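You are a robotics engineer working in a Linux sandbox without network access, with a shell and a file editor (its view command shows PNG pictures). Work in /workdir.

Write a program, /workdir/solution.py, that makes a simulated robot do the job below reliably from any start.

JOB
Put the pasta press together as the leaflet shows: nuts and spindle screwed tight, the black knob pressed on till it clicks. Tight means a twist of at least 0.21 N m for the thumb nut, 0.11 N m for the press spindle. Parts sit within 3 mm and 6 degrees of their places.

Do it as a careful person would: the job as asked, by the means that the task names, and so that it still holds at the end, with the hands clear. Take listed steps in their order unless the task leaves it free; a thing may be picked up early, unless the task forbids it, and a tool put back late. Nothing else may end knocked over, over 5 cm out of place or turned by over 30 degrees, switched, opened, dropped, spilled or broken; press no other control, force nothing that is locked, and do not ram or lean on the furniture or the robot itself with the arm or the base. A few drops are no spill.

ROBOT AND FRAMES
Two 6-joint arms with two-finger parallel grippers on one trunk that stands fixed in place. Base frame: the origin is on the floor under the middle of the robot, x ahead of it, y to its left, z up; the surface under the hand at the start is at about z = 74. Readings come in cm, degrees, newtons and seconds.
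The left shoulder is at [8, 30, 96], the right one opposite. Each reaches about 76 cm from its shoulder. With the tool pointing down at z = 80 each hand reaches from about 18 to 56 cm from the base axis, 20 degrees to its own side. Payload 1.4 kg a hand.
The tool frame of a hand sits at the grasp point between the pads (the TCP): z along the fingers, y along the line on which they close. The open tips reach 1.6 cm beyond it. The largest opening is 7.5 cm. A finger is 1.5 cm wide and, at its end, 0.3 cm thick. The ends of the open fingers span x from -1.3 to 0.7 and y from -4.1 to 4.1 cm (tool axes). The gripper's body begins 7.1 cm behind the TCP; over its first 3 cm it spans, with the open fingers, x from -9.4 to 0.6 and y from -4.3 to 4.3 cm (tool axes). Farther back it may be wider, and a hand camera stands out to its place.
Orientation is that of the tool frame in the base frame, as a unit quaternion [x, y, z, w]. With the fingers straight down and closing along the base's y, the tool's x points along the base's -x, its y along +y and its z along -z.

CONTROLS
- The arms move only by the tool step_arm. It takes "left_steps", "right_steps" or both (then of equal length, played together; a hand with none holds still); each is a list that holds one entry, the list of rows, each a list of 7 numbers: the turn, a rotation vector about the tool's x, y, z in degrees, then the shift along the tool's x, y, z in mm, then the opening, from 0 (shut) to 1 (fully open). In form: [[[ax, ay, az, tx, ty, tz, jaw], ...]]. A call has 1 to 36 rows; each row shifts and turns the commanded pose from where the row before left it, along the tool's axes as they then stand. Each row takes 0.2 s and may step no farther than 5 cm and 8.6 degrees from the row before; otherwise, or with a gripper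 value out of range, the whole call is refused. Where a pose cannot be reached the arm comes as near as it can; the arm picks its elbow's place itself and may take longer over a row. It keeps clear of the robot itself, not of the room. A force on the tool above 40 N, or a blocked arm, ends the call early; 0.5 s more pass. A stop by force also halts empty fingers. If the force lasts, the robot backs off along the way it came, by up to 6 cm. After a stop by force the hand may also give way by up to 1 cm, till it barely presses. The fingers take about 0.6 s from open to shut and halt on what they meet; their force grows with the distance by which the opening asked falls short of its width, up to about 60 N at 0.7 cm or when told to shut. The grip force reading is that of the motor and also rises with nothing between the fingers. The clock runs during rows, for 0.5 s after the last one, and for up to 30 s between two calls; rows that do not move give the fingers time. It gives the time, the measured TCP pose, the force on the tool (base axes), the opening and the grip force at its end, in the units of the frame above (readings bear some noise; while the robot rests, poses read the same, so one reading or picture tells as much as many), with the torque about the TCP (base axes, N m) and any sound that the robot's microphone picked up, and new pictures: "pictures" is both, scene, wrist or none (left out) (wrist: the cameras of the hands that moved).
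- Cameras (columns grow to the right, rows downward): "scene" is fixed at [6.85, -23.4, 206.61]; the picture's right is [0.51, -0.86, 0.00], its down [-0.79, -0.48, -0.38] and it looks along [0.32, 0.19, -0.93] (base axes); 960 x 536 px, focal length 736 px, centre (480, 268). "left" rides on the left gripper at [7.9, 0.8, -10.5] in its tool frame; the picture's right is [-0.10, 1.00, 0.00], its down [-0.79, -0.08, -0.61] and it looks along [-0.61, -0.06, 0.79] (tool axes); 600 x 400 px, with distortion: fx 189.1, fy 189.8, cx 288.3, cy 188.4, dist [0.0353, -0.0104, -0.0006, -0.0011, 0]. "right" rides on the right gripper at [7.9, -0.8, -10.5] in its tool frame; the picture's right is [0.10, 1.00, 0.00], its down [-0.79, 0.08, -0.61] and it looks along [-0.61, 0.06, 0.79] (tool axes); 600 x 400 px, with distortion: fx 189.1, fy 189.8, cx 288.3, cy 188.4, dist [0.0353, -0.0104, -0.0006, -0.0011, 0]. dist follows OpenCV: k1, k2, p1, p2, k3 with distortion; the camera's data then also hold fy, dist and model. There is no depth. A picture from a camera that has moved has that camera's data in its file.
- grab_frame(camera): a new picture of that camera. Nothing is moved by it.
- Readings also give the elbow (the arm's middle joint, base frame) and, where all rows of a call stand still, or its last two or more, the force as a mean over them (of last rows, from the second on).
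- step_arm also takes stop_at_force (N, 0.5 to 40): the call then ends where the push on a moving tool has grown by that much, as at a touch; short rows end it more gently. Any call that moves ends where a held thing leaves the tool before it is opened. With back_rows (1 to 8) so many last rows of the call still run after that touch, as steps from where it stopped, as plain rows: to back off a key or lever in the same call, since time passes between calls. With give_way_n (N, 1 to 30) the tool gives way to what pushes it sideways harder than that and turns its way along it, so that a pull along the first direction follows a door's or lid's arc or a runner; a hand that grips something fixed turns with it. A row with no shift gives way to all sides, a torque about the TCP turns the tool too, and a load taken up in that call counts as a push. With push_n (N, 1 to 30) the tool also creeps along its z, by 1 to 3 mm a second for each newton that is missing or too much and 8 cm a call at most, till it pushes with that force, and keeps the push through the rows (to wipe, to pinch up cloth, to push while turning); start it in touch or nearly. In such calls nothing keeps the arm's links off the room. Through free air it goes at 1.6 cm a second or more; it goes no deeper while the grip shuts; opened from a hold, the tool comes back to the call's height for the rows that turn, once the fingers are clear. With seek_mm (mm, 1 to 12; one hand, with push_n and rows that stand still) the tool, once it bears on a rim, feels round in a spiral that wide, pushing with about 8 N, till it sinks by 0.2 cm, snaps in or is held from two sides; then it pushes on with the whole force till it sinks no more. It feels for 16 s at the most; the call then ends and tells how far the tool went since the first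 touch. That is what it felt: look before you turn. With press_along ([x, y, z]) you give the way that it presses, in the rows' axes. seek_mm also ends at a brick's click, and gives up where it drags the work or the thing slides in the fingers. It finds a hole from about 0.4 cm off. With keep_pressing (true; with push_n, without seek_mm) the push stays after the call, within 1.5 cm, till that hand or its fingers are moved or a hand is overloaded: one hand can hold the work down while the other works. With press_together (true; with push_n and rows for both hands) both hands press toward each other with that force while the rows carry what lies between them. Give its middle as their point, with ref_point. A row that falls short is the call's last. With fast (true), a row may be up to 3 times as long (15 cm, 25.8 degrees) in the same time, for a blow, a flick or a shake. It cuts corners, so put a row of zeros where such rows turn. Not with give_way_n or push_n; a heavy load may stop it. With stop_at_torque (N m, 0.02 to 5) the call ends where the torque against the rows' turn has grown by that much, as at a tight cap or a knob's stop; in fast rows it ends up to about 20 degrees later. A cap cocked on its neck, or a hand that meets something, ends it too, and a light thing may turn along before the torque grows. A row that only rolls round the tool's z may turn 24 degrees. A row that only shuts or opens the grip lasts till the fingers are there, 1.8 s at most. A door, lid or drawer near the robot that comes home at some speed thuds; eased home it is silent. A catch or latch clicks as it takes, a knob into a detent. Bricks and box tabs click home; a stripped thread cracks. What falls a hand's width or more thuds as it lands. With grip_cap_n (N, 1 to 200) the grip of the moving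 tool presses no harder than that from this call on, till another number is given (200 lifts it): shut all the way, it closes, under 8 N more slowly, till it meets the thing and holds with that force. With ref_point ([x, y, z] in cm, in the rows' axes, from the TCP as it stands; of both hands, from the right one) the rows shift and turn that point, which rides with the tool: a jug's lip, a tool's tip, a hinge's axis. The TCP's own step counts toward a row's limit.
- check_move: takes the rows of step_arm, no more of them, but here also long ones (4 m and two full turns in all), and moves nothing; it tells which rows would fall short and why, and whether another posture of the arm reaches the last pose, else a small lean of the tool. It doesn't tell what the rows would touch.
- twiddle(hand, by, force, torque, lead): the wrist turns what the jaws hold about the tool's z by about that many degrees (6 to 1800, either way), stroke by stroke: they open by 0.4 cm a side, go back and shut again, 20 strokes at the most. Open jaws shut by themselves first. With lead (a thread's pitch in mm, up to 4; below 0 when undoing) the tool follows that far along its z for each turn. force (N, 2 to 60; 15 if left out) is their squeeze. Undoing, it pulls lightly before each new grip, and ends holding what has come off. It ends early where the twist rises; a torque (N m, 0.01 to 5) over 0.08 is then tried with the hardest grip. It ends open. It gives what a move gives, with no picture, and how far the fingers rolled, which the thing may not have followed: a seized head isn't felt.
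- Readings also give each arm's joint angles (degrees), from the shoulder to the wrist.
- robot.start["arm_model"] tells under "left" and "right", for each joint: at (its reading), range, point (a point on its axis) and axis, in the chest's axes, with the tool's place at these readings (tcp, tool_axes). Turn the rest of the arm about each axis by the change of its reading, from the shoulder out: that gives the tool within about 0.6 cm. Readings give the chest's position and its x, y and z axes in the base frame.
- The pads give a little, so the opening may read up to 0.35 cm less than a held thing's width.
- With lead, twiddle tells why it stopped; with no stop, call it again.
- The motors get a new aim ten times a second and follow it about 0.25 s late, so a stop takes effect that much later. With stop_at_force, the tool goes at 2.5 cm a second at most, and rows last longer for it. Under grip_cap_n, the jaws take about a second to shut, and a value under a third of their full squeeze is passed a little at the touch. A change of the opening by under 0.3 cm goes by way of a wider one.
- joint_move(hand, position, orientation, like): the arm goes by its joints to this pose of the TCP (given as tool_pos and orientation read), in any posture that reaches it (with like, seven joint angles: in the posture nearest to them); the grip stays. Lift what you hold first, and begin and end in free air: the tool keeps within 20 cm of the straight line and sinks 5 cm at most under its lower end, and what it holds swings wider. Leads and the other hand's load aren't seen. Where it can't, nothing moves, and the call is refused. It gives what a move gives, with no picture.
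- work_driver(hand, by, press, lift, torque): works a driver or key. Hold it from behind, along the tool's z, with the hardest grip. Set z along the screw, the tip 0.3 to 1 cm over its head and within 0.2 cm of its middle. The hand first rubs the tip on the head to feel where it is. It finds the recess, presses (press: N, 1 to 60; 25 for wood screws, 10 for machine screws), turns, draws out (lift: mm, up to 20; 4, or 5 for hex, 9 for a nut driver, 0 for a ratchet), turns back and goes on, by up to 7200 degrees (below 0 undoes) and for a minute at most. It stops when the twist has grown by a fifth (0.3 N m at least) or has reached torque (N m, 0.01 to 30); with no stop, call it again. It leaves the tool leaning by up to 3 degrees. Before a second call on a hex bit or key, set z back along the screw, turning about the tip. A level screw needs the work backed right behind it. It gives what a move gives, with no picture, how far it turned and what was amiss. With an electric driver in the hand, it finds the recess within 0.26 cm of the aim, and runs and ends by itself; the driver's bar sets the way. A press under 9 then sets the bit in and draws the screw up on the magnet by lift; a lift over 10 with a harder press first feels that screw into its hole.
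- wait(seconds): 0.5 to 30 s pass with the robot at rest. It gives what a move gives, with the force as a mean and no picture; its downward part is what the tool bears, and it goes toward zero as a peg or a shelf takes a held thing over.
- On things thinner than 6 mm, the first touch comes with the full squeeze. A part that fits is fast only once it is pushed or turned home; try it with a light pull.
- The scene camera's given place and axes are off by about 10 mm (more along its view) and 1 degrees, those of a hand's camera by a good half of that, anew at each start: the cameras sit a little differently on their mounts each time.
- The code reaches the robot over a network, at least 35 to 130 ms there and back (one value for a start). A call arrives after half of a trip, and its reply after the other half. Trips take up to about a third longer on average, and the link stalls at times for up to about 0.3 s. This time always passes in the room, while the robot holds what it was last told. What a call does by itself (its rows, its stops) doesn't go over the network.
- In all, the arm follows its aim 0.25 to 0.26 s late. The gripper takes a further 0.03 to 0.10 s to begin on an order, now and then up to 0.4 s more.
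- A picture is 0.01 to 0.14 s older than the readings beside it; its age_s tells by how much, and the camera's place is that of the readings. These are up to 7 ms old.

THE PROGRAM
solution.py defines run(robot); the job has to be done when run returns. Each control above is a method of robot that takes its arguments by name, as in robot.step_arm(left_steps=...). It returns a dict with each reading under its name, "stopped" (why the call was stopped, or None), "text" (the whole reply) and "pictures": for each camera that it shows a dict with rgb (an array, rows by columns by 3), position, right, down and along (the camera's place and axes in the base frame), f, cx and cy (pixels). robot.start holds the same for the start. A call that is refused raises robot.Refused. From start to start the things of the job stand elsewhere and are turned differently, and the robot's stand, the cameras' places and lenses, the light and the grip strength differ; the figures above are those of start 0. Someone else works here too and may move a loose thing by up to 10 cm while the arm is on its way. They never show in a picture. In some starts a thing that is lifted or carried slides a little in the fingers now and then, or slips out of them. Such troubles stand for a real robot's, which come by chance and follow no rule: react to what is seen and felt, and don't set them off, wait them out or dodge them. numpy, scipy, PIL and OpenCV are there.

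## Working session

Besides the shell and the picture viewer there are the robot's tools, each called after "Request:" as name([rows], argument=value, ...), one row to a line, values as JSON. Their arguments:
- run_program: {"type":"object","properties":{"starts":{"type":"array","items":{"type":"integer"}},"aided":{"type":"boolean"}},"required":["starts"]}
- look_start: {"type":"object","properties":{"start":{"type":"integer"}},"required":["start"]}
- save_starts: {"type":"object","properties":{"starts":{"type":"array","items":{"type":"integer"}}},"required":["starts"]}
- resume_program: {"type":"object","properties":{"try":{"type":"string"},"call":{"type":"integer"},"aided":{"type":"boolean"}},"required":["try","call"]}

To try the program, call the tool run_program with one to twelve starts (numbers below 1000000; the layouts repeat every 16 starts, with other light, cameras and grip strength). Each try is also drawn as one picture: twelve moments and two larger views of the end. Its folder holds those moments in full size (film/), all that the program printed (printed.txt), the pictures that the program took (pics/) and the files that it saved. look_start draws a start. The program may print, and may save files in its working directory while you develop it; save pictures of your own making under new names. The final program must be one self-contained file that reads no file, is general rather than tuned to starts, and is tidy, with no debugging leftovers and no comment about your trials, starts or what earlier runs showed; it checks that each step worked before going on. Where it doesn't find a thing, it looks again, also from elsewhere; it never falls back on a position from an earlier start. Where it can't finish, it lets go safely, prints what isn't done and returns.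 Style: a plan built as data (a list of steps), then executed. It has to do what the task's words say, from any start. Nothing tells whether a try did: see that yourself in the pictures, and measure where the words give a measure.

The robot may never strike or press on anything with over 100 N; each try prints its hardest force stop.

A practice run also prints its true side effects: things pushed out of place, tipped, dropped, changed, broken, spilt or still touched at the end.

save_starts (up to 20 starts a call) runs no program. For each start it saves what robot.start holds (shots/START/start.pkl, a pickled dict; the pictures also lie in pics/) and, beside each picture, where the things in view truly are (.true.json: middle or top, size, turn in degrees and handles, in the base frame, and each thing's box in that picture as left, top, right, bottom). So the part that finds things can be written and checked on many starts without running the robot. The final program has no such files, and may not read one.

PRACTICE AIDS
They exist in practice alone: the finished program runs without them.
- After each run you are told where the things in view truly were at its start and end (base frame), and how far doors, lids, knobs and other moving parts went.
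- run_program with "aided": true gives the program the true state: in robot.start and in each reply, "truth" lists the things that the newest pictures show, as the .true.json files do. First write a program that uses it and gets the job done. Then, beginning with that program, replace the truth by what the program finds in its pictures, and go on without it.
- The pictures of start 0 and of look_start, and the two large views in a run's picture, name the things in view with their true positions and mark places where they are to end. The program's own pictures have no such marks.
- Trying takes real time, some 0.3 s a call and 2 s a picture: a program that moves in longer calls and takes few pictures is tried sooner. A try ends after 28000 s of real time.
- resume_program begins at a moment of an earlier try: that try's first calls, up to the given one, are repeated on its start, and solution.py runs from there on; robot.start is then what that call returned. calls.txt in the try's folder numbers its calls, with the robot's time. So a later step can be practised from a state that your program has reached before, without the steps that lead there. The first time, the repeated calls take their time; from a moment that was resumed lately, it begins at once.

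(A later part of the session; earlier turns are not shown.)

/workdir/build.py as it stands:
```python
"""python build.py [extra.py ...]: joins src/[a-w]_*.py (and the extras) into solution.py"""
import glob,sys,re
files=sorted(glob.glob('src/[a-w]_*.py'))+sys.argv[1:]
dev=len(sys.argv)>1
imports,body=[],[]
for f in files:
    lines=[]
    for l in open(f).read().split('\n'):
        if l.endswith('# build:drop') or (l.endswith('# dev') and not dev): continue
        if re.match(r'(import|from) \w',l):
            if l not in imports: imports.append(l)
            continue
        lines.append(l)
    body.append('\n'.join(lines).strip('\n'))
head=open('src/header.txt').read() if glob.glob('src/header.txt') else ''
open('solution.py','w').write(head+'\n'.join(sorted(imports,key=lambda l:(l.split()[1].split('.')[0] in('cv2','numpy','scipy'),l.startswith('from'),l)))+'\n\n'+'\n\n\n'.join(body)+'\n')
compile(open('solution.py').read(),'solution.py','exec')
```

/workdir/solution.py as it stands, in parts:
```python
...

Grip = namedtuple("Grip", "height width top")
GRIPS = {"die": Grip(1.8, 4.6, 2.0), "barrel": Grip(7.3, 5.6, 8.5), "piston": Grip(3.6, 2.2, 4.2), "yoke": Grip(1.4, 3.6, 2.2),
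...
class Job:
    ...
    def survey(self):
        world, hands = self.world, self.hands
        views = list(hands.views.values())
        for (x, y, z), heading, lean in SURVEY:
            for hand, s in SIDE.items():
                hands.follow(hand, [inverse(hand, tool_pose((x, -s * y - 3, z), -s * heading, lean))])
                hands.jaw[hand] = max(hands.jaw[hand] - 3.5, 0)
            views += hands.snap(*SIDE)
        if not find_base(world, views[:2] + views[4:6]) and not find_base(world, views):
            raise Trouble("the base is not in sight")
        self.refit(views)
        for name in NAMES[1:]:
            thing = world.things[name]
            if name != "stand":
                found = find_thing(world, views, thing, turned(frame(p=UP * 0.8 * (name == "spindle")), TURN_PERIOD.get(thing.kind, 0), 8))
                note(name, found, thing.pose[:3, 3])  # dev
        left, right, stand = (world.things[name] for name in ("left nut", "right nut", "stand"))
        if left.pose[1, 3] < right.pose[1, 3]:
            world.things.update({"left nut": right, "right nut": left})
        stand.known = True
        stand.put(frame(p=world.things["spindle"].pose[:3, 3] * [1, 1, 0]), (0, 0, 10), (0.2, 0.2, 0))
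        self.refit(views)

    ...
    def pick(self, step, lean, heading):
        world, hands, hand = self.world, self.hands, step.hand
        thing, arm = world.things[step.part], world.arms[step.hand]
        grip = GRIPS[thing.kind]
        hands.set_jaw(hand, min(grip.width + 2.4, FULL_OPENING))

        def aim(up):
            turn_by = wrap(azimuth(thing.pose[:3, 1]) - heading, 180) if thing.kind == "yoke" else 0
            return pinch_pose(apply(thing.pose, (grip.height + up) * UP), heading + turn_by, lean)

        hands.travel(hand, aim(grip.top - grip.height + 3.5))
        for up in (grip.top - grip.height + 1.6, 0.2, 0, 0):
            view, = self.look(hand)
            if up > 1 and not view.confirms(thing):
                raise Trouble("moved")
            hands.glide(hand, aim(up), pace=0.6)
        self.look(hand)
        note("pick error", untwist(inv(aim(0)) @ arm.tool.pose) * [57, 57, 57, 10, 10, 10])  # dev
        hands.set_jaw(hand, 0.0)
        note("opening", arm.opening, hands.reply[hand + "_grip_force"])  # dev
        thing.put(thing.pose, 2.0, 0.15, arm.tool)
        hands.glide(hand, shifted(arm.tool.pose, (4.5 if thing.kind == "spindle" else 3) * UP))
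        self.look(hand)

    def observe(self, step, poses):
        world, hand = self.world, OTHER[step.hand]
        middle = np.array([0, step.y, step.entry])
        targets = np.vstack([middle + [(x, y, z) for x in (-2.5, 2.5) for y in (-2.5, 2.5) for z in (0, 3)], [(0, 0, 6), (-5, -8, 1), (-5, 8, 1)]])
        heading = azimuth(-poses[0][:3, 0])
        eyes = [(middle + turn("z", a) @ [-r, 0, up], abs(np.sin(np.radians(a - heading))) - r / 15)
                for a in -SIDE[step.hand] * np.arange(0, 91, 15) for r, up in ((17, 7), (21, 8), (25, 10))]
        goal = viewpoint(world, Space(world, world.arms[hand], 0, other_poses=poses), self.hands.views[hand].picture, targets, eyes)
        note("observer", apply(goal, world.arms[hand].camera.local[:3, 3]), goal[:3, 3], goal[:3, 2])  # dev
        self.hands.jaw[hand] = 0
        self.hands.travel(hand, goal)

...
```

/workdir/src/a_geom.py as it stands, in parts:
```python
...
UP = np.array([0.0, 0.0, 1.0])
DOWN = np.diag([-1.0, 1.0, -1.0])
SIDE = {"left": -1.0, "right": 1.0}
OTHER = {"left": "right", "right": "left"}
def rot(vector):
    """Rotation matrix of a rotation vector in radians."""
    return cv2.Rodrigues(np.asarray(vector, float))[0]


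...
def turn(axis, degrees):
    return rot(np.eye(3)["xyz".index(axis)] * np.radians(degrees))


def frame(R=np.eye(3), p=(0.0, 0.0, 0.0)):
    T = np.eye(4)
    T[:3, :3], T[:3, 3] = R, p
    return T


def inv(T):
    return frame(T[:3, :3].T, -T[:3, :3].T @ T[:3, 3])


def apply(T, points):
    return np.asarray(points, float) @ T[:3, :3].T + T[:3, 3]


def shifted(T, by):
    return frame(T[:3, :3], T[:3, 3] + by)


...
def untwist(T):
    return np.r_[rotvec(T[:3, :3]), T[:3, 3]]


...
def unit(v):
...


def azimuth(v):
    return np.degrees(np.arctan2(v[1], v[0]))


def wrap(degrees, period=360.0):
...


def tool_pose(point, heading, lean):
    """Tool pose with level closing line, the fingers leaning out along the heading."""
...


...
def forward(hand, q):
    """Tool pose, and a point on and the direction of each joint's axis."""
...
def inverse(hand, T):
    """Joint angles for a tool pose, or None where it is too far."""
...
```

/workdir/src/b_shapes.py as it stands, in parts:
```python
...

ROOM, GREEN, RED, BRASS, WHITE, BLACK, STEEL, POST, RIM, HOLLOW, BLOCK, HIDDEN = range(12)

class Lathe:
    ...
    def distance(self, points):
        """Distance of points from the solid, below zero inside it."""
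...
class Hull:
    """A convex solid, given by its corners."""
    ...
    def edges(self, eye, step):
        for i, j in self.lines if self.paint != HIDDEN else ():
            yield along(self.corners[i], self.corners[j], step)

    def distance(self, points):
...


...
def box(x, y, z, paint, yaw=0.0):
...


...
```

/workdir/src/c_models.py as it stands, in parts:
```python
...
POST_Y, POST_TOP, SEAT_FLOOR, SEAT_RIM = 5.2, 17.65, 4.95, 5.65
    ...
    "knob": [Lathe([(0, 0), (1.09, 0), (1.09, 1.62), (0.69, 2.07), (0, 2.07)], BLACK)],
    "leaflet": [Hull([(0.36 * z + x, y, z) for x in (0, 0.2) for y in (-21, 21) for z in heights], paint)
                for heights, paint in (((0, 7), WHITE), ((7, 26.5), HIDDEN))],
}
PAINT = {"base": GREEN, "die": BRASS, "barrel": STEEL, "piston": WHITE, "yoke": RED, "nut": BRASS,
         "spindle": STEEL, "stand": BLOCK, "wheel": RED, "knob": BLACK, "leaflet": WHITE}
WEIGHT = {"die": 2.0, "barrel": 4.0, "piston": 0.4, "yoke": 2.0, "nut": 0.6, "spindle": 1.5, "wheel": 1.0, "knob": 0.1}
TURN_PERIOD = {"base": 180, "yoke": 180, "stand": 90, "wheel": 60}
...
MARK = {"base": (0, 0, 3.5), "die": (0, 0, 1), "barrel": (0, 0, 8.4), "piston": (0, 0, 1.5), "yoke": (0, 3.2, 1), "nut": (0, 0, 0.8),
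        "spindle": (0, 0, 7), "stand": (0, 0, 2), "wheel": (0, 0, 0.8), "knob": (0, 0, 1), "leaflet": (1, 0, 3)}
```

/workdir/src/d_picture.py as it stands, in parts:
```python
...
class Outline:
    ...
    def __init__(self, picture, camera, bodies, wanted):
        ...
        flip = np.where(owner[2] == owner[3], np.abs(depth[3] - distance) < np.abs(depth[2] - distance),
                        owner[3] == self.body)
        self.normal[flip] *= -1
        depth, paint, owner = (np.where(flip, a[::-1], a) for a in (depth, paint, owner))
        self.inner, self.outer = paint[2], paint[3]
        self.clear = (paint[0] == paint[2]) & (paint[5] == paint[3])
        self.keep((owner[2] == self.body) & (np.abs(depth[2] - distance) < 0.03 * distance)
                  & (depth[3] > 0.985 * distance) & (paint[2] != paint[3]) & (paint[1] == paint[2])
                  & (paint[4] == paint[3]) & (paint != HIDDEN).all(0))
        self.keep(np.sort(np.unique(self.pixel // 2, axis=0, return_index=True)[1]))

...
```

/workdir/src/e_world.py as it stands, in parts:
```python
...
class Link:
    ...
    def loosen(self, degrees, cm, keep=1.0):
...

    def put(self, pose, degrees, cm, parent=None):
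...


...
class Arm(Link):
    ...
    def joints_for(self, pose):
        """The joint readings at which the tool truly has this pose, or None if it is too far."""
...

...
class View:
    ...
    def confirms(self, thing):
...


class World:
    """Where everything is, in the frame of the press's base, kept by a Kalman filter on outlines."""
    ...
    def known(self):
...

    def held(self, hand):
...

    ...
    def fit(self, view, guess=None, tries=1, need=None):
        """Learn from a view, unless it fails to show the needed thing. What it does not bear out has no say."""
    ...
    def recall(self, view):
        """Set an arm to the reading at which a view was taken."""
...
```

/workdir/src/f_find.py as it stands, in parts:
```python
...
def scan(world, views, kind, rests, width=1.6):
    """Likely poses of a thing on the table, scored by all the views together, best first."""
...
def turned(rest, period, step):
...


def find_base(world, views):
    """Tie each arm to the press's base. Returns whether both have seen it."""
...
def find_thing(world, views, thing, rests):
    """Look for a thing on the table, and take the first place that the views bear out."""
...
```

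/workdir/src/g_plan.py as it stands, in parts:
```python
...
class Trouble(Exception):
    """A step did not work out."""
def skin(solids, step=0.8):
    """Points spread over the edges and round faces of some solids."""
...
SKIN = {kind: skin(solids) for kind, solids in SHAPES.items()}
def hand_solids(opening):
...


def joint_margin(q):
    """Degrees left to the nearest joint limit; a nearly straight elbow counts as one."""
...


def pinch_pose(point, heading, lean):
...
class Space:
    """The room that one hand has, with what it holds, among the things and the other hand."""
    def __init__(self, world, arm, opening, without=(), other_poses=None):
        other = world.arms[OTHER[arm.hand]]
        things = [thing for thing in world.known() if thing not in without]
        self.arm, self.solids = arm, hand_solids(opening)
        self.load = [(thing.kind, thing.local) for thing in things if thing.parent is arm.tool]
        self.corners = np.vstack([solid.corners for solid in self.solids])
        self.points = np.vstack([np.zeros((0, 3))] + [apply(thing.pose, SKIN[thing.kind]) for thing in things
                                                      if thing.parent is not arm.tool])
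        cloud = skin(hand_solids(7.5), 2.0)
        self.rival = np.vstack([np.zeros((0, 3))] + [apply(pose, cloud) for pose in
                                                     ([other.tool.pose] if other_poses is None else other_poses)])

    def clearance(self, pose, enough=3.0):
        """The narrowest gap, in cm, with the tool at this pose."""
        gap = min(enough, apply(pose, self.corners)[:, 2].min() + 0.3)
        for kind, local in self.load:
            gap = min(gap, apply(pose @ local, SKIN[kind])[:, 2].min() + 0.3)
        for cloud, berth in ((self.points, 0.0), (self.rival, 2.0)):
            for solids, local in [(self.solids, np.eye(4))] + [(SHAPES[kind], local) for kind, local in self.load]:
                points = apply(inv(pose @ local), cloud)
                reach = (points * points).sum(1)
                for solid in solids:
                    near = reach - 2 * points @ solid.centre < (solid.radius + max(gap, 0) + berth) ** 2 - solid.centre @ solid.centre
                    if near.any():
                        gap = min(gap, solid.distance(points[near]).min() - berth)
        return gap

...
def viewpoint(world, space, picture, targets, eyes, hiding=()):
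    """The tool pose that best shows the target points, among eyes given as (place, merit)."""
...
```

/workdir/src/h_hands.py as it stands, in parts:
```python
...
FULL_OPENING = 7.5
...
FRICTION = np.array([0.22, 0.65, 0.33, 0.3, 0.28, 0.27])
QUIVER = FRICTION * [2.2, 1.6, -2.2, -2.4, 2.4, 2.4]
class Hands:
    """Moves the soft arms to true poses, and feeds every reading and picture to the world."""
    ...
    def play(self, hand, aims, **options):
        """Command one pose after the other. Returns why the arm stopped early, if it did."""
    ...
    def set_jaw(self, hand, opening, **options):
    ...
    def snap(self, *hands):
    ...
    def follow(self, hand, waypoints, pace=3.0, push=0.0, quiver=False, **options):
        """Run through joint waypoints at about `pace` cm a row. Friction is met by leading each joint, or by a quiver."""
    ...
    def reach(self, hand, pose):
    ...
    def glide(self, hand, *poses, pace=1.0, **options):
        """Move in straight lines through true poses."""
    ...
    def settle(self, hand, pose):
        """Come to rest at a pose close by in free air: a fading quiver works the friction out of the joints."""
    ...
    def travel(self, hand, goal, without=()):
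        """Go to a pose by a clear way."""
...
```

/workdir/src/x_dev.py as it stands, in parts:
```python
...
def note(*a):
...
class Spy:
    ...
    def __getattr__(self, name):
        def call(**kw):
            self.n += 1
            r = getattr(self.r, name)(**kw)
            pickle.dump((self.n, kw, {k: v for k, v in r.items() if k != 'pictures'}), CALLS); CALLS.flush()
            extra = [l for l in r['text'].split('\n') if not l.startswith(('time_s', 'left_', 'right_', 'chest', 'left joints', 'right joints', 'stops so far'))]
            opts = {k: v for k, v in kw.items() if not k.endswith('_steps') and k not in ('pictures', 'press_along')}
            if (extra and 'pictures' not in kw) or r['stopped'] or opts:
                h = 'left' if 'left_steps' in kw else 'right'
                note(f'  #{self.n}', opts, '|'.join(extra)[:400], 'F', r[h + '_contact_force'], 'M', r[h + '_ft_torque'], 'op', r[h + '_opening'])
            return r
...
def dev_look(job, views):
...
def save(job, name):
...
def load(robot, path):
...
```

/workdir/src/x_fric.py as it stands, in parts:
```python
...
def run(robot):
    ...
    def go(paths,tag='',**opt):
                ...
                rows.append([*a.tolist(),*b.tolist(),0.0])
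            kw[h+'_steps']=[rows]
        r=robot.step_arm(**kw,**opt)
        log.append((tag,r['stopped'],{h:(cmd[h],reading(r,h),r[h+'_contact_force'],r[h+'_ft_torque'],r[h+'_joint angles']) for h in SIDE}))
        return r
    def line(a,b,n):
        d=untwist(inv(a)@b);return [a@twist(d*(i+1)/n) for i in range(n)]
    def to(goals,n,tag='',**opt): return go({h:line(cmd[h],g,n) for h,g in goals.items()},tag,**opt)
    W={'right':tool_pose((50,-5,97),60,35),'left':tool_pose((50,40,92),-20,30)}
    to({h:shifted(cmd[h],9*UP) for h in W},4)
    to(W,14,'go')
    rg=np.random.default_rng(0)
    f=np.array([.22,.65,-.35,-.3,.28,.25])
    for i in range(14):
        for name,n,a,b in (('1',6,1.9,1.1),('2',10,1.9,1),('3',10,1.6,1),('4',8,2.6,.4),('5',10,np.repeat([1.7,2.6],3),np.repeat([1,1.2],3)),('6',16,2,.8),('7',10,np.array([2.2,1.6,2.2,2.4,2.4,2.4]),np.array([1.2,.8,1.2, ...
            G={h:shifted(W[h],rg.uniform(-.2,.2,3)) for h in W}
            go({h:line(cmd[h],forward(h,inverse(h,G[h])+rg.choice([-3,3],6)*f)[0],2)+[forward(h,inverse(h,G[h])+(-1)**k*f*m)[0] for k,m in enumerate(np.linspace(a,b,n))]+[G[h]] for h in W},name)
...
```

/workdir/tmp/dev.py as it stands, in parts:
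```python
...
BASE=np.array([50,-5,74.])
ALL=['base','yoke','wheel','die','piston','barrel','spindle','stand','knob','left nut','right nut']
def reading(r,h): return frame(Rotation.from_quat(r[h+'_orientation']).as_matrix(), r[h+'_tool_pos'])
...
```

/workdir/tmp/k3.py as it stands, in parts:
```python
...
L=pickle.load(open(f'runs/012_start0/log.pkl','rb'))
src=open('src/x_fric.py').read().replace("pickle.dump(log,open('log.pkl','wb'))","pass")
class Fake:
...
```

```bash
cd /workdir && cat > tmp/sub.py <<'E'
def sub(f,a,b):
    f='/workdir/src/'+f if '/' not in f else f
    s=open(f).read();assert s.count(a)==1,(f,a,s.count(a));open(f,'w').write(s.replace(a,b))
E
cd tmp && python - <<'E'
from sub import sub
sub('b_shapes.py','BLOCK, HIDDEN = range(12)','BLOCK, PAPER, HIDDEN = range(13)')
sub('b_shapes.py','if self.paint != HIDDEN else ()','if self.paint not in (PAPER, HIDDEN) else ()')
sub('c_models.py','''    "leaflet": [Hull([(0.36 * z + x, y, z) for x in (0, 0.2) for y in (-21, 21) for z in heights], paint)
                for heights, paint in (((0, 7), WHITE), ((7, 26.5), HIDDEN))],
''','''    "leaflet": [Hull([(x, y, z) for x, z in ((0, 0), (9.2, 26.5), (18.4, 0)) for y in (-21, 21)], PAPER)],
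    "leaflet's foot": [Hull([(0.35 * z + x, y, z) for x in (0, 0.2) for y in (-21, 21) for z in (0, 7)], WHITE)],
''')
sub('c_models.py','"leaflet": WHITE','"leaflet\'s foot": WHITE')
sub('c_models.py','"leaflet": (1, 0, 3)','"leaflet\'s foot": (1, 0, 3)')
sub('d_picture.py','(paint != HIDDEN).all(0))','(paint != HIDDEN).all(0) & ((paint[2] != WHITE) | (paint[3] != PAPER)))')
sub('g_plan.py','''        cloud = skin(hand_solids(7.5), 2.0)
''','''        self.walls = [(thing.solids[0], inv(thing.pose)) for thing in things if thing.kind == "leaflet"]
        cloud = skin(hand_solids(7.5), 2.0)
''')
sub('g_plan.py','''        gap = min(enough, apply(pose, self.corners)[:, 2].min() + 0.3)
        for kind, local in self.load:
            gap = min(gap, apply(pose @ local, SKIN[kind])[:, 2].min() + 0.3)
''','''        corners = apply(pose, self.corners)
        gap = min([enough, corners[:, 2].min() + 0.8] + [wall.distance(apply(T, corners)).min() for wall, T in self.walls])
''')
sub('g_plan.py','[solid.corners for solid in self.solids])','[solid.corners for solid in self.solids] + [apply(local, SKIN[kind]) for kind, local in self.load])')
E
cd /workdir && cat > src/i_job.py <<'E'
from h_hands import *  # build:drop
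from collections import namedtuple

Grip = namedtuple("Grip", "height width top")
GRIPS = {"die": Grip(1.8, 4.6, 2.0), "barrel": Grip(7.3, 5.6, 8.5), "piston": Grip(3.6, 2.2, 4.2), "yoke": Grip(1.4, 3.6, 2.2),
         "nut": Grip(1.4, 3.0, 1.6), "spindle": Grip(6.6, 2.8, 8.0), "wheel": Grip(2.1, 2.8, 2.3), "knob": Grip(1.4, 2.2, 2.1)}
Step = namedtuple("Step", "part hand y entry stop seat tip", defaults=[0])
PLAN = [Step("die", "left", 0, 6.0, 5.35, 4.95, 10), Step("barrel", "left", 0, 6.95, 5.65, 5.65), Step("piston", "left", 0, 14.15, 11.7, 6.95),
        Step("yoke", "right", 0, 17.65, 14.15, 14.15), Step("left nut", "left", POST_Y, 17.65, 15.95, 15.95), Step("right nut", "right", -POST_Y, 17.65, 15.95, 15.95),
        Step("spindle", "right", 0, 16.3, 11.3, 11.3), Step("wheel", "right", 0, 22.3, 18.9, 18.9), Step("knob", "left", 0, 22.3, 21.2, 21.2)]
NAMES = ["base", "leaflet", "yoke", "wheel", "die", "piston", "barrel", "spindle", "stand", "knob", "left nut", "right nut"]
SURVEY = [((32, 23, 96), -12, 0), ((44, 17, 95.5), -15, 18), ((44, 28, 95), 5, 15)]


def spot(step, z):
    return np.array([0.0, step.y, z])


class Job:
    def __init__(self, robot):
        self.world = World(NAMES)
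        self.hands = Hands(robot, self.world)

    def survey(self):
        world, hands = self.world, self.hands
        views = list(hands.views.values())
        for (x, y, z), heading, lean in SURVEY:
            for hand, s in SIDE.items():
                hands.follow(hand, [inverse(hand, tool_pose((x, -s * y - 3, z), -s * heading, lean))])
                hands.jaw[hand] = max(hands.jaw[hand] - 3.5, 0.2)
            views += hands.snap(*SIDE)
        if not find_base(world, views[:2] + views[4:6]) and not find_base(world, views):
            raise Trouble("the base is not in sight")
        self.refit(views)
        for score, pose in scan(world, views[2:6], "leaflet's foot", turned(np.eye(4), 60, 3), 2.0)[:1]:
            world.things["leaflet"].known = score > 0.4
            world.things["leaflet"].put(pose, 0, 0)
        for name in NAMES[2:]:
            thing = world.things[name]
            if name != "stand":
                found = find_thing(world, views, thing, turned(frame(p=UP * 0.8 * (name == "spindle")), TURN_PERIOD.get(thing.kind, 0), 8))
                note(name, found, thing.pose[:3, 3])  # dev
        left, right, stand = (world.things[name] for name in ("left nut", "right nut", "stand"))
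        if left.pose[1, 3] < right.pose[1, 3]:
            world.things.update({"left nut": right, "right nut": left})
        stand.known = True
        stand.put(frame(p=world.things["spindle"].pose[:3, 3] * [1, 1, 0]), (0, 0, 10), (0.2, 0.2, 0))
        self.refit(views)

    def refit(self, views):
        for view in views:
            self.world.recall(view)
            self.world.fit(view)

    def look(self, *hands):
        for thing in self.world.known():
            if thing.parent is not None:
                thing.loosen(0.7, 0.06)
            elif thing.kind in GRIPS:
                thing.loosen((0, 0, 0.5), (0.04, 0.04, 0))
        views = self.hands.snap(*hands)
        for view in views:
            self.world.fit(view)
        dev_look(self, views)  # dev
        return views

    def choose_grip(self, step):
        world, thing, arm = self.world, self.world.things[step.part], self.world.arms[step.hand]
        grip = GRIPS[thing.kind]

        def best(pose, lean, space, rise):
            point, options = apply(pose, grip.height * UP), []
            bearing = arm.bearing(point)
            headings = azimuth(pose[:3, 1]) + np.array([0, 180]) if thing.kind == "yoke" else bearing + np.arange(-70, 71, 5)
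            for heading in headings:
                poses = [pinch_pose(point + up * UP, heading, lean) for up in (0, rise / 2, rise)]
                margin = min(joint_margin(arm.joints_for(p)) for p in poses)
                if margin > 2:
                    gap = min(space.clearance(p) for p in poses)
                    options.append((0.7 / max(gap + 0.3, 1e-3) + 10 / margin + abs(wrap(heading - bearing)) / 200, heading, gap, margin))
            return min(options, default=(np.inf, 0))

        wide, narrow = (Space(world, arm, min(grip.width + extra, FULL_OPENING), [thing], []) for extra in (2.0, 0.6))
        options = []
        for lean in range(15, 56, 5):
            pick, place = best(thing.pose, lean, wide, 4), best(frame(p=spot(step, step.stop)), lean + step.tip, narrow, step.entry - step.stop + 1.5)
            options.append((pick[0] + place[0] + lean / 40, lean, pick[1], place[1]))
            note("  lean", lean, np.array(pick), np.array(place))  # dev
        return min(options)[1:]

    def pick(self, step, lean, heading):
        world, hands, hand = self.world, self.hands, step.hand
        thing, arm = world.things[step.part], world.arms[step.hand]
        grip = GRIPS[thing.kind]
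        hands.set_jaw(hand, min(grip.width + 2.0, FULL_OPENING))

        def aim(up):
            turn_by = wrap(azimuth(thing.pose[:3, 1]) - heading, 180) if thing.kind == "yoke" else 0
            return pinch_pose(apply(thing.pose, (grip.height + up) * UP), heading + turn_by, lean)

        hands.travel(hand, aim(grip.top - grip.height + 3.5))
        for up in (grip.top - grip.height + 1.6, 0.1):
            view, = self.look(hand)
            if not view.confirms(thing):
                raise Trouble("moved")
            hands.glide(hand, aim(up), pace=0.6)
        for _ in range(3):
            self.look(hand)
            if np.linalg.norm(aim(0)[:3, 3] - arm.tool.pose[:3, 3]) < 0.13:
                break
            hands.settle(hand, aim(0))
        note("pick error", untwist(inv(aim(0)) @ arm.tool.pose) * [57, 57, 57, 10, 10, 10])  # dev
        hands.set_jaw(hand, 0.0)
        note("opening", arm.opening, hands.reply[hand + "_grip_force"])  # dev
        thing.put(thing.pose, 2.0, 0.15, arm.tool)
        goal = shifted(arm.tool.pose, (4.5 if thing.kind == "spindle" else 3) * UP)
        hands.glide(hand, goal, pace=0.6)
        dev_weigh(self, hand, goal)  # dev
        self.look(hand)

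    def observe(self, step, poses):
        world, hand = self.world, OTHER[step.hand]
        middle, kind = spot(step, step.entry), world.things[step.part].kind
        targets = np.vstack([middle + box(*zip(SKIN[kind].min(0) - 1, SKIN[kind].max(0) + 1), ROOM).corners, [(0, 0, 6), (-5, -8, 1), (-5, 8, 1)]])
        heading = azimuth(-poses[0][:3, 0])
        eyes = [(middle + turn("z", a) @ [-r, 0, up], abs(np.sin(np.radians(a - heading))) - r / 15)
                for a in -SIDE[step.hand] * np.arange(0, 91, 15) for r, up in ((17, 7), (21, 8), (25, 10))]
        goal = viewpoint(world, Space(world, world.arms[hand], 0, other_poses=poses), self.hands.views[hand].picture, targets, eyes)
        note("observer", apply(goal, world.arms[hand].camera.local[:3, 3]), goal[:3, 3], goal[:3, 2])  # dev
        self.hands.jaw[hand] = 0.2
        self.hands.travel(hand, goal)

    def carrying_pose(self, step, z, heading):
        """The tool pose that holds the step's part over its place, with its foot at this height."""
        thing, level = self.world.things[step.part], turn("z", heading) @ DOWN
        axis = level @ thing.local[:3, 2]
        R = turn("y", -step.tip) @ rot(unit(np.cross(axis, UP)) * np.arccos(np.clip(axis[2], -1, 1))) @ level
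        if thing.kind == "yoke":
            R = turn("z", -wrap(azimuth(R @ thing.local[:3, 0]), 180)) @ R
        return frame(R, spot(step, z) - R @ thing.local[:3, 3])

    def steer(self, step, z, heading):
        """Bring the held part to a height over its place, watched by both hands' cameras."""
        thing = self.world.things[step.part]

        def there(within):
            miss = spot(step, z) - thing.pose[:3, 3]
            return np.linalg.norm(miss[:2]) < within and abs(miss[2]) < 0.2

        for _ in range(5):
            self.look(OTHER[step.hand], step.hand)
            if there(0.06):
                return
            for _ in range(3):
                self.hands.settle(step.hand, self.carrying_pose(step, z, heading))
                if there(0.05):
                    break

    def enter(self, step, heading, depth):
        """Lower the part till it has entered its place; where it meets a rim, feel round for the opening."""
        hands, thing = self.hands, self.world.things[step.part]
        inside, rim = (self.carrying_pose(step, step.entry - d, heading) for d in (depth, 0))
        hands.glide(step.hand, inside, pace=0.12, quiver=True)
        note("  enter", thing.pose[:3, 3], hands.reply[step.hand + "_contact_force"])  # dev
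        if thing.pose[2, 3] > step.entry - depth / 2:
            self.look(OTHER[step.hand], step.hand)  # dev
            spiral = [shifted(rim, turn("z", a) @ [0.08 + a / 3600, 0, 0]) for a in range(0, 1081, 45)]
            hands.glide(step.hand, shifted(rim, 0.2 * UP), rim, pace=0.2, quiver=True)
            hands.glide(step.hand, *spiral, rim, inside, pace=0.12, push=3.0, quiver=True)
            note("  spiral", thing.pose[:3, 3], hands.reply[step.hand + "_contact_force"])  # dev
        return thing.pose[2, 3] < step.entry - depth / 2
E
cat > src/x_exp.py <<'E'
def dev_weigh(job,h,goal):
    H=job.hands;arm=job.world.arms[h];th=job.world.held(h)[0];est=[]
    q=H.reach(h,goal)
    for k in range(3):
        H.play(h,[H.aim(h,q+l*QUIVER) for l in [0,*np.linspace(1.3,.5,14)*np.tile([1,-1],7),0]])
        a=(inverse(h,H.aim(h,q,0))-inverse(h,H.aim(h,q,1)))/FRICTION;b=(inverse(h,H.command[h])-arm.joints+[0,.1,.1,0,0,0])/FRICTION
        est.append(a@b/(a@a))
    note('WEIGHT',th.kind,np.array(est))
def park(job,hand):
    job.hands.travel(hand, job.world.trunk.pose @ tool_pose((36,-SIDE[hand]*30,96),0,15))
def fetch(job,step):
    H=job.hands;w=job.world;th=job.focus=w.things[step.part];h=step.hand;arm=w.arms[h]
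    note('==',step.part)
    lean,hp,hs=job.choose_grip(step);note('grip',lean,hp,hs)
    park(job,OTHER[h])
    for k in range(2):
        try: job.pick(step,lean,hp);break
        except Trouble as e:
            if k: raise
            note('trouble',e);park(job,h);th.known=False;vs=job.look(*SIDE);find_thing(w,vs,th,turned(np.eye(4),TURN_PERIOD.get(th.kind,0),8));lean,hp,hs=job.choose_grip(step)
    job.observe(step,[job.carrying_pose(step,z,hs+d) for z in(step.stop,step.entry+3) for d in((0,-45,45) if th.kind in('nut','spindle') else (0,))])
    H.travel(h,job.carrying_pose(step,step.entry+1.5,hs))
    job.steer(step,step.entry+0.5,hs);job.hs=hs;job.lean=lean
    save(job,step.part.replace(' ','')+'_over')
def insert(job,step):
    H=job.hands;w=job.world;th=w.things[step.part];h=step.hand;hs=job.hs
    for k in range(3):
        ok=job.enter(step,hs,0.65);job.look(OTHER[h],h)
        if ok: break
        job.steer(step,step.entry+0.5,hs)
    else: raise Trouble('no entry')
    H.glide(h,job.carrying_pose(step,step.stop,hs),pace=0.25,quiver=True);job.look(OTHER[h],h)
    note('  down',H.reply[h+'_contact_force'])
def release(job,step):
    H=job.hands;w=job.world;th=w.things[step.part];h=step.hand;arm=w.arms[h]
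    H.glide(h,arm.tool.pose,push=WEIGHT[th.kind],quiver=True)
    H.set_jaw(h,arm.opening+0.9);th.put(frame(turn('z',azimuth(th.pose[:3,0])),spot(step,step.seat)),(0,0,1),(0.1,0.1,0.02))
    job.look(OTHER[h],h)
    H.glide(h,shifted(arm.tool.pose,3*UP));park(job,h);job.look(OTHER[h],h)
    save(job,step.part.replace(' ','')+'_done')
E
cat > src/x_run.py <<'E'
def run(robot):
    job=Job(Spy(robot));job.survey();save(job,'survey')
    for step in PLAN[:4]:
        fetch(job,step);insert(job,step);release(job,step)
    fetch(job,PLAN[4]);job.enter(PLAN[4],job.hs,0.65);job.look('right','left')
E
python build.py src/x_dev.py src/x_exp.py src/x_run.py
```

```text
(no output)
```

Request:
run_program(starts=[0,5], aided=true)

```text
start 0: the program crashed; ended at 188 s after 70 calls; force stops 0; side effects: pp barrel is still touched; picture: runs/014_start0/film.png
truly, at the start (base frame, cm): pasta die middle [46.3, 8.3, 75.0], turned -73.0 degrees; press barrel middle [49.3, 30.2, 78.2], turned -82.0 degrees; press piston middle [48.1, 21.6, 76.1], turned -118.0 degrees; press yoke middle [35.6, -16.2, 75.1], turned -106.0 degrees; hand wheel middle [62.2, -25.4, 75.1], turned -97.0 degrees; thumb nut middle [59.5, -0.5, 74.8], turned -76.0 degrees; thumb nut middle [51.2, -18.8, 74.8], turned -97.0 degrees; press spindle middle [48.5, -38.0, 80.3], turned -90.0 degrees; spindle knob middle [51.8, 15.3, 75.0], turned -99.0 degrees; leaflet middle [74.7, 5.3, 87.3], turned -95.0 degrees
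truly, at the end (base frame, cm): pasta die middle [49.9, -5.0, 80.0], turned -25.0 degrees; press barrel middle [49.4, 30.3, 81.2], turned -82.0 degrees; press piston middle [48.1, 21.6, 76.1], turned -118.0 degrees; press yoke middle [35.6, -16.2, 75.1], turned -106.0 degrees; hand wheel middle [62.2, -25.4, 75.1], turned -97.0 degrees; thumb nut middle [59.5, -0.5, 74.8], turned -76.0 degrees; thumb nut middle [51.2, -18.8, 74.8], turned -97.0 degrees; press spindle middle [48.5, -38.0, 80.3], turned -90.0 degrees; spindle knob middle [51.8, 15.3, 75.0], turned -99.0 degrees; leaflet middle [74.7, 5.3, 87.3], turned -95.0 degrees
Traceback (most recent call last):
  File "solution.py", line 1297, in run
    fetch(job,step);insert(job,step);release(job,step)
    ~~~~~^^^^^^^^^^
  File "solution.py", line 1273, in fetch
    H.travel(h,job.carrying_pose(step,step.entry+1.5,hs))
    ~~~~~~~~^^^^^^^^^^^^^^^^^^^^^^^^^^^^^^^^^^^^^^^^^^^^^
  File "solution.py", line 1022, in travel
    stopped = self.follow(hand, space.route(goal))
                                ~~~~~~~~~~~^^^^^^
  File "solution.py", line 885, in route
    raise Trouble(f"the {arm.hand} hand has no clear way")
<run_path>.Trouble: the left hand has no clear way

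start 5: the program crashed; ended at 175 s after 68 calls; force stops 0; side effects: pp barrel is still touched; picture: runs/014_start5/film.png
truly, at the start (base frame, cm): pasta die middle [45.5, 8.4, 75.0], turned -99.0 degrees; press barrel middle [58.1, 26.1, 78.2], turned -92.0 degrees; press piston middle [48.3, 19.0, 76.1], turned -100.0 degrees; press yoke middle [37.1, -16.2, 75.1], turned -87.0 degrees; hand wheel middle [58.1, -29.9, 75.1], turned -92.0 degrees; thumb nut middle [53.9, 10.8, 74.8], turned -85.0 degrees; thumb nut middle [47.0, -20.7, 74.8], turned -72.0 degrees; press spindle middle [48.5, -38.0, 80.3], turned -90.0 degrees; spindle knob middle [59.6, 17.7, 75.0], turned -94.0 degrees; leaflet middle [76.9, -10.2, 87.3], turned -85.0 degrees
truly, at the end (base frame, cm): pasta die middle [49.9, -5.0, 80.0], turned -59.0 degrees; press barrel middle [58.1, 26.0, 81.2], turned -92.0 degrees; press piston middle [48.3, 19.0, 76.1], turned -100.0 degrees; press yoke middle [37.1, -16.2, 75.1], turned -87.0 degrees; hand wheel middle [58.1, -29.9, 75.1], turned -92.0 degrees; thumb nut middle [53.9, 10.8, 74.8], turned -85.0 degrees; press spindle middle [48.5, -38.0, 80.3], turned -90.0 degrees; spindle knob middle [59.6, 17.7, 75.0], turned -94.0 degrees; leaflet middle [76.9, -10.2, 87.3], turned -85.0 degrees; semola packet middle [93.7, 42.0, 82.5], turned -99.0 degrees
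Traceback (most recent call last):
  File "solution.py", line 1297, in run
    fetch(job,step);insert(job,step);release(job,step)
    ~~~~~^^^^^^^^^^
  File "solution.py", line 1273, in fetch
    H.travel(h,job.carrying_pose(step,step.entry+1.5,hs))
    ~~~~~~~~^^^^^^^^^^^^^^^^^^^^^^^^^^^^^^^^^^^^^^^^^^^^^
  File "solution.py", line 1022, in travel
    stopped = self.follow(hand, space.route(goal))
                                ~~~~~~~~~~~^^^^^^
  File "solution.py", line 885, in route
    raise Trouble(f"the {arm.hand} hand has no clear way")
<run_path>.Trouble: the left hand has no clear way
```

```bash
cd /workdir; grep -v '^  lean' runs/014_start5/log.txt | cut -c1-200
```

```text
yoke True [-12.95 -11.18   0.  ]
wheel True [  8.17 -25.    -0.  ]
die True [-4.56 13.53  0.  ]
piston True [-1.75 24.06  0.  ]
barrel True [ 8.05 31.2   0.  ]
spindle True [ -1.53 -33.05   0.8 ]
knob True [ 9.63 22.69  0.  ]
left nut True [ -2.8  -15.61   0.  ]
right nut True [ 4.04 15.76  0.  ]
SAVED survey call 9 t 12.4
== die
grip 50 -38.42 1.61
  #13 look die [-4.54 13.5  -0.  ] [0. 0.]  75/94 base 199/242 true [-4.5 13.4  0. ] 0 -99.0
  #15 look die [-4.55 13.52 -0.  ] [0. 0.]  75/85 base 152/203 true [-4.5 13.4  0. ] 0 -99.0
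  #17 look die [-4.56 13.55 -0.  ] [ 0. -0.]  55/70 base 104/169 true [-4.5 13.4  0. ] 0 -99.0
    settle miss [0.18 0.09 0.08] [-0.08  0.05  0.07]
  #19 look die [-4.57 13.56  0.  ] [ 0. -0.]  58/69 base 99/167 true [-4.5 13.4  0. ] 0 -99.0
pick error [-0.01  0.1   0.07 -0.13 -0.43  0.28]
opening 4.29 53.0
WEIGHT die [1.89 2.08 2.07]
  #25 look die [-4.79 13.64  2.75] [-0.6  0.8]  52/75 base 179/211 true [-4.6 13.5  2.7] 1 -99.0
observer [-12.5  -21.65  16.  ] [ -2.44 -16.94  10.89] [ 0.47  0.18 -0.87]
  #28 look die [-0.12  0.18  7.25] [-9.1 -0.7]  28/35 49/77 base 234/274 296/417 true [-0.3  0.2  6.8] 9 -60.0
    settle miss [-0.82 -1.1   0.69] [ 0.25  0.2  -0.14]
    settle miss [-0.05  0.34  0.01] [-0.02  0.11  0.1 ]
  #31 look die [0.04 0.06 6.41] [-10.6   0.4]  31/36 39/71 base 241/275 259/434 true [-0.2  0.1  6. ] 10 -60.0
    settle miss [-1.51  1.64 -2.55] [-0.36  0.34  0.32]
    settle miss [ 0.44 -0.16 -1.04] [0.13 0.03 0.01]
  #34 look die [ 0.04 -0.    6.36] [-9.9  0.1]  34/39 46/77 base 231/269 258/432 true [-0.1  0.   6. ] 9 -60.0
SAVED die_over call 34 t 97.8
  enter [ 0.18 -0.19  5.81] [0.2, -1.1, -1.7]
  #36 look die [ 0.17 -0.19  5.74] [-8.5  0.9]  29/37 27/51 base 235/268 433/596 true [ 0.  -0.2  5.4] 9 -59.0
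  spiral [-0.02  0.06  5.08] [-0.5, 0.8, 1.5]
  #40 look die [-0.06  0.02  5.12] [-6.3  0.1]  12/15 19/38 base 255/280 393/571 true [-0.2  0.   4.9] 8 -60.0
  #42 look die [0.08 0.05 5.29] [-8.5  0. ]  14/17 20/38 base 240/270 420/583 true [-0.1  0.   4.8] 11 -60.0
  down [-0.5, -0.6, -1.7]
  #45 look die [-0.02 -0.02  4.98] [-0. -0.]  3/10 36/40 base 248/274 404/569 true [-0.1  0.   5. ] 0 -59.0
  #48 look die [-0.07 -0.02  4.98] [-0. -0.]  12/29 11/19 base 326/365 199/231 true [-0.1  0.   5. ] 0 -59.0
SAVED die_done call 48 t 132.2
== barrel
grip 30 -4.2 -63.37
  #52 look barrel [ 8.08 31.17  0.  ] [ 0. -0.]  213/240 base 23/24 true [ 8.1 31.1  0. ] 0 -92.0
  #54 look barrel [ 8.1  31.15  0.  ] [ 0. -0.]  220/250 base 21/21 true [ 8.1 31.1  0. ] 0 -92.0
  #56 look barrel [ 8.1  31.16  0.  ] [ 0. -0.]  240/264 base 17/18 true [ 8.1 31.1  0. ] 0 -92.0
    settle miss [-1.15 -0.49 -0.63] [-0.01  0.09 -0.16]
  #58 look barrel [ 8.11 31.19  0.  ] [ 0. -0.]  246/265 base 21/21 true [ 8.1 31.1  0. ] 0 -92.0
    settle miss [ 1.47 -0.52  1.39] [-0.04 -0.39 -0.06]
  #60 look barrel [ 8.1 31.2  0. ] [ 0. -0.]  251/274 base 14/15 true [ 8.1 31.1  0. ] 0 -92.0
    settle miss [-0.45  0.1  -0.28] [0.05 0.16 0.03]
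pick error [ 0.06  0.16  0.03  0.51  0.05 -0.01]
opening 5.56 52.7
WEIGHT barrel [3.65 3.31 3.62]
  #67 look barrel [ 8.17 31.06  2.88] [0.7 0. ]  232/258 base 21/22 true [ 8.1 31.   2.9] 0 -92.0
observer [-17.68 -17.68  16.95] [-9.67 -8.46 18.01] [ 0.61  0.62 -0.5 ]
```

```bash
cd /workdir && grep -E '^  lean|^==|^grip|WEIGHT|enter|spiral' runs/014_start0/log.txt runs/010_start0/log.txt -h | cut -c1-200
```

```text
== die
  lean 15 [ 1.   -3.54  0.77 46.33] [700.51 -38.67  -1.19  19.75]
  lean 20 [ 0.95 -3.54  0.78 54.51] [700.29 -38.67  -1.16  34.07]
  lean 25 [  0.73 -58.54   1.4   61.12] [700.22 -38.67  -1.16  44.99]
  lean 30 [  0.67 -53.54   1.42  70.89] [700.18 -38.67  -1.19  54.09]
  lean 35 [  0.69 -53.54   1.37  66.36] [700.16 -38.67  -1.19  61.95]
  lean 40 [  0.7  -53.54   1.42  61.06] [700.15 -38.67  -1.16  68.82]
  lean 45 [  0.72 -53.54   1.4   56.25] [11.83  1.33 -0.24 47.81]
  lean 50 [  0.71 -48.54   1.38  50.31] [ 1.73  1.33  0.24 44.34]
  lean 55 [  0.9  -28.54   0.74  43.18] [ 1.59 -8.67  0.26 51.14]
grip 50 -48.54 1.33
WEIGHT die [2.08 1.91 1.99]
  enter [ 0.29 -0.34  6.4 ] [-0.2, -1.0, -2.5]
  spiral [-0.13  0.02  5.3 ] [-0.3, 0.3, 0.1]
== barrel
  lean 15 [ 0.45 -0.14  3.   42.1 ] [inf  0.]
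  lean 20 [ 0.41 -0.14  3.   50.51] [inf  0.]
  lean 25 [ 0.38 -0.14  3.   58.86] [inf  0.]
  lean 30 [ 0.37 -0.14  3.   64.13] [  1.71 -63.65   0.56  12.91]
  lean 35 [ 0.39 -0.14  3.   57.76] [  1.68 -63.65   0.28  28.87]
  lean 40 [ 0.41 -0.14  3.   51.76] [ 2.12 -3.65  0.12 33.21]
  lean 45 [ 0.43 -0.14  3.   46.16] [ 1.87  1.35  0.2  38.18]
  lean 50 [ 0.46 -0.14  3.   40.97] [ 1.59  1.35  0.3  46.2 ]
  lean 55 [ 0.49 -0.14  3.   36.27] [ 1.33  1.35  0.46 47.92]
grip 30 -0.14 -63.65
WEIGHT barrel [3.64 3.85 3.64]
== die
  lean 15 [-2.04 36.53  0.76 36.66] [-1000.99   -38.63    -1.2     20.2 ]
  lean 20 [-1.94 -3.47  0.59 54.46] [-1000.58   -38.63    -1.16    34.33]
  lean 25 [ -1.29 -48.47   1.04  63.76] [-1000.44   -38.63    -1.16    45.17]
  lean 30 [ -1.3  -48.47   0.99  71.05] [-1000.37   -38.63    -1.19    54.23]
  lean 35 [ -1.36 -48.47   0.95  65.09] [-1000.32   -38.63    -1.19    62.07]
  lean 40 [ -1.4  -43.47   0.92  58.54] [-1000.29   -38.63    -1.16    68.94]
  lean 45 [ -1.45 -43.47   0.9   53.46] [-1000.29   -38.63    -1.16    69.47]
  lean 50 [ -1.5  -43.47   0.88  48.94] [-3.61  1.37  0.24 44.36]
  lean 55 [ -3.38 -28.47   0.24  43.03] [-3.3  -8.63  0.26 51.17]
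grip 50 -43.47 1.37
== barrel
  lean 15 [-0.8  -0.02  3.   42.14] [-inf   0.]
  lean 20 [-0.72 -0.02  3.   50.52] [-inf   0.]
  lean 25 [-0.66 -0.02  3.   58.85] [-inf   0.]
  lean 30 [-0.63 -0.02  3.   64.06] [ -3.08 -63.66   0.56  13.8 ]
  lean 35 [-0.67 -0.02  3.   57.72] [ -3.46 -63.66   0.28  29.28]
  lean 40 [-0.71 -0.02  3.   51.74] [-5.23 -3.66  0.12 33.47]
  lean 45 [-0.76 -0.02  3.   46.15] [-4.09  1.34  0.2  38.35]
  lean 50 [-0.81 -0.02  3.   40.98] [-3.14  1.34  0.3  46.28]
  lean 55 [-0.87 -0.02  3.   36.29] [-2.4   1.34  0.46 47.84]
grip 30 -0.02 -63.66
  lean 15 [-1.05 -5.47  3.   27.59] [-inf   0.]
  lean 20 [-0.82 -5.47  3.   39.89] [-inf   0.]
  lean 25 [-0.72 -5.47  3.   49.87] [-inf   0.]
  lean 30 [-0.66 -5.47  3.   59.14] [ -3.14 -63.66   0.56  13.3 ]
  lean 35 [-0.62 -5.47  3.   67.15] [ -3.46 -63.66   0.28  28.97]
  lean 40 [-0.6  -5.47  3.   71.25] [-5.24 -3.66  0.12 32.76]
  lean 45 [-0.63 -5.47  3.   64.98] [-4.1   1.34  0.2  37.7 ]
  lean 50 [-0.66 -5.47  3.   59.3 ] [-3.15  1.34  0.3  45.71]
  lean 55 [-0.69 -5.47  3.   54.24] [-2.4   1.34  0.46 47.72]
== piston
  lean 15 [ -0.73 -11.75   2.97  49.73] [-inf   0.]
  lean 20 [ -0.68 -11.75   2.9   58.2 ] [-inf   0.]
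  lean 25 [ -0.64 -11.75   2.84  66.68] [-inf   0.]
  lean 30 [ -0.68 -11.75   2.79  60.54] [ -8.08 -38.88   0.09   6.86]
  lean 35 [ -0.72 -11.75   2.75  54.46] [ -7.57 -38.88   0.05  26.82]
  lean 40 [ -0.76 -11.75   2.72  48.78] [-11.66 -73.88  -0.01  25.19]
  lean 45 [ -0.82 -11.75   2.7   43.55] [-74.   -93.88  -0.08   2.52]
  lean 50 [ -0.87 -11.75   2.68  38.82] [-1000.34   -38.88    -0.22    58.67]
  lean 55 [ -1.04 -11.75   2.04  34.66] [-1000.3    -38.88    -0.31    66.32]
grip 35 -11.75 -38.88
== yoke
  lean 15 [-1.8  74.03  0.77 50.98] [-inf   0.]
  lean 20 [-1.92 74.03  0.7  47.37] [-inf   0.]
  lean 25 [-2.05 74.03  0.64 44.  ] [-6.93 90.    0.27  5.08]
  lean 30 [-2.18 74.03  0.59 40.88] [-5.52 90.    0.17 12.74]
  lean 35 [-2.3  74.03  0.55 38.03] [-5.35 90.    0.15 18.54]
  lean 40 [-2.42 74.03  0.52 35.45] [-4.27 90.    0.22 23.79]
  lean 45 [-2.52 74.03  0.5  33.19] [-3.65 90.    0.28 28.82]
  lean 50 [-2.6  74.03  0.48 31.23] [-3.48 90.    0.29 33.84]
  lean 55 [-1000.92    74.03    -0.16    29.61] [-4.17 90.    0.2  35.51]
grip 45 74.03 90.0
  lean 15 [-1.8  73.95  0.77 50.24] [-inf   0.]
  lean 20 [-1.93 73.95  0.7  46.6 ] [-inf   0.]
  lean 25 [-2.06 73.95  0.64 43.18] [-6.7  90.    0.31  5.06]
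  lean 30 [-2.19 73.95  0.59 40.01] [-4.92 90.    0.22 13.65]
  lean 35 [-2.32 73.95  0.55 37.09] [-5.15 90.    0.16 19.57]
  lean 40 [-2.44 73.95  0.52 34.45] [-5.06 90.    0.15 24.92]
  lean 45 [-2.54 73.95  0.5  32.1 ] [-4.13 90.    0.22 30.05]
  lean 50 [-2.62 73.95  0.48 30.07] [-3.57 90.    0.27 35.18]
  lean 55 [-1000.95    73.95    -0.16    28.35] [-3.54 90.    0.27 35.69]
  lean 15 [-1.8  73.95  0.77 50.21] [-inf   0.]
  lean 20 [-1.93 73.95  0.7  46.56] [-inf   0.]
  lean 25 [-2.06 73.95  0.64 43.13] [-8.29 90.    0.34  3.51]
  lean 30 [-2.19 73.95  0.59 39.95] [-4.67 90.    0.25 13.31]
  lean 35 [-2.32 73.95  0.55 37.03] [-5.25 90.    0.16 19.35]
  lean 40 [-2.44 73.95  0.52 34.37] [-5.71 90.    0.12 24.77]
  lean 45 [-2.54 73.95  0.5  32.01] [-4.65 90.    0.17 29.94]
  lean 50 [-2.63 73.95  0.48 29.95] [-3.9  90.    0.23 35.1 ]
  lean 55 [-1000.96    73.95    -0.16    28.21] [-3.5  90.    0.28 35.69]
```

```bash
cd /workdir && python - <<'E'
s=open('src/x_fric.py').read()
i=s.index("    W={'right'")
s=s[:i]+'''    W={'right':tool_pose((50,-5,96),90,35),'left':tool_pose((55,42,88),-20,55)}
    to({h:shifted(cmd[h],9*UP) for h in W},4)
    to(W,14,'go')
    rg=np.random.default_rng(0)
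    for i in range(8):
        for lv,dr in ((0,1),(1,0),(1.3,0),(1,.3),(.7,.5),(.4,.8)):
          for dz in (.5,1.1):
            G={h:shifted(W[h],rg.uniform(-.5,.5,3)) for h in W}
            go({h:[forward(h,inverse(h,G[h])+l*QUIVER)[0] for l in [0.0, *np.linspace(1.0, 0.5, 10) * np.tile([1, -1], 5), 0.0]] for h in W},'s')
            P={}
            for h in W:
                path=np.linspace(inverse(h,G[h]),inverse(h,shifted(G[h],-dz*UP)),int(dz/.12)+2);path=np.vstack([path,path[-1],path[-1]])
                D=np.clip((path-path[0])/.15,-1,1)*FRICTION*dr
                P[h]=[forward(h,q+d+lv*(-1)**k*QUIVER)[0] for k,(q,d) in enumerate(zip(path[1:],D[1:]))]+[forward(h,path[-1]+D[-1])[0]]
            go(P,str((lv,dr,dz)))
    pickle.dump(log,open('log.pkl','wb'))
'''
open('src/x_fric.py','w').write(s)
E
python build.py src/x_fric.py
cat > tmp/k2.py <<'E'
from dev import *
import glob
for p in sorted(glob.glob('runs/015_*')):
  log=pickle.load(open(p+'/log.pkl','rb'))
  def E(tag,h): return np.array([np.r_[(d[h][1][:3,3]-d[h][0][:3,3])*10, inverse(h,d[h][1])-inverse(h,d[h][0])] for t,s,d in log if t==tag])
  for h in SIDE:
    print(p,h,E('s',h).mean(0),E('s',h).std(0))
    for tag in sorted({t for t,_,_ in log if t[:1]=='('}):
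        e=np.array([(b[2][h][1][:3,3]-a[2][h][0][:3,3]+UP*eval(tag)[2])*10-E('s',h).mean(0)[:3] for a,b in zip(log,log[1:]) if b[0]==tag])
        e2=np.array([(b[2][h][1][:3,3]-a[2][h][1][:3,3]+UP*eval(tag)[2])*10 for a,b in zip(log,log[1:]) if b[0]==tag])
        print('  ',tag,e.mean(0),e.std(0),'rel',e2.mean(0),e2.std(0))
E
```

```text
(no output)
```

Request:
run_program(starts=[3], aided=true)

```text
start 3: the program ran to its end; ended at 546 s after 194 calls; force stops 0; side effects: none; picture: runs/015_start3/film.png
truly, at the start (base frame, cm): pasta die middle [44.1, 11.9, 75.0], turned -81.0 degrees; press barrel middle [62.6, 23.3, 78.2], turned -127.0 degrees; press piston middle [35.8, 13.3, 76.1], turned -86.0 degrees; press yoke middle [41.7, -23.8, 75.1], turned -119.0 degrees; hand wheel middle [53.6, -27.6, 75.1], turned -81.0 degrees; thumb nut middle [58.2, 10.8, 74.8], turned -76.0 degrees; thumb nut middle [50.3, -18.9, 74.8], turned -97.0 degrees; press spindle middle [48.5, -38.0, 80.3], turned -90.0 degrees; spindle knob middle [45.4, 19.6, 75.0], turned -88.0 degrees; leaflet middle [75.6, -14.9, 87.3], turned -100.0 degrees
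truly, at the end (base frame, cm): pasta die middle [44.1, 11.9, 75.0], turned -81.0 degrees; press barrel middle [62.6, 23.3, 78.2], turned -127.0 degrees; press piston middle [35.8, 13.3, 76.1], turned -86.0 degrees; press yoke middle [41.7, -23.8, 75.1], turned -119.0 degrees; hand wheel middle [53.6, -27.6, 75.1], turned -81.0 degrees; thumb nut middle [58.2, 10.8, 74.8], turned -76.0 degrees; thumb nut middle [50.3, -18.9, 74.8], turned -97.0 degrees; press spindle middle [48.5, -38.0, 80.3], turned -90.0 degrees; spindle knob middle [45.4, 19.6, 75.0], turned -88.0 degrees; leaflet middle [75.6, -14.9, 87.3], turned -100.0 degrees; semola packet middle [93.7, 42.0, 82.5], turned -99.0 degrees; semola packet middle [94.5, 55.0, 82.5], turned -83.0 degrees
```

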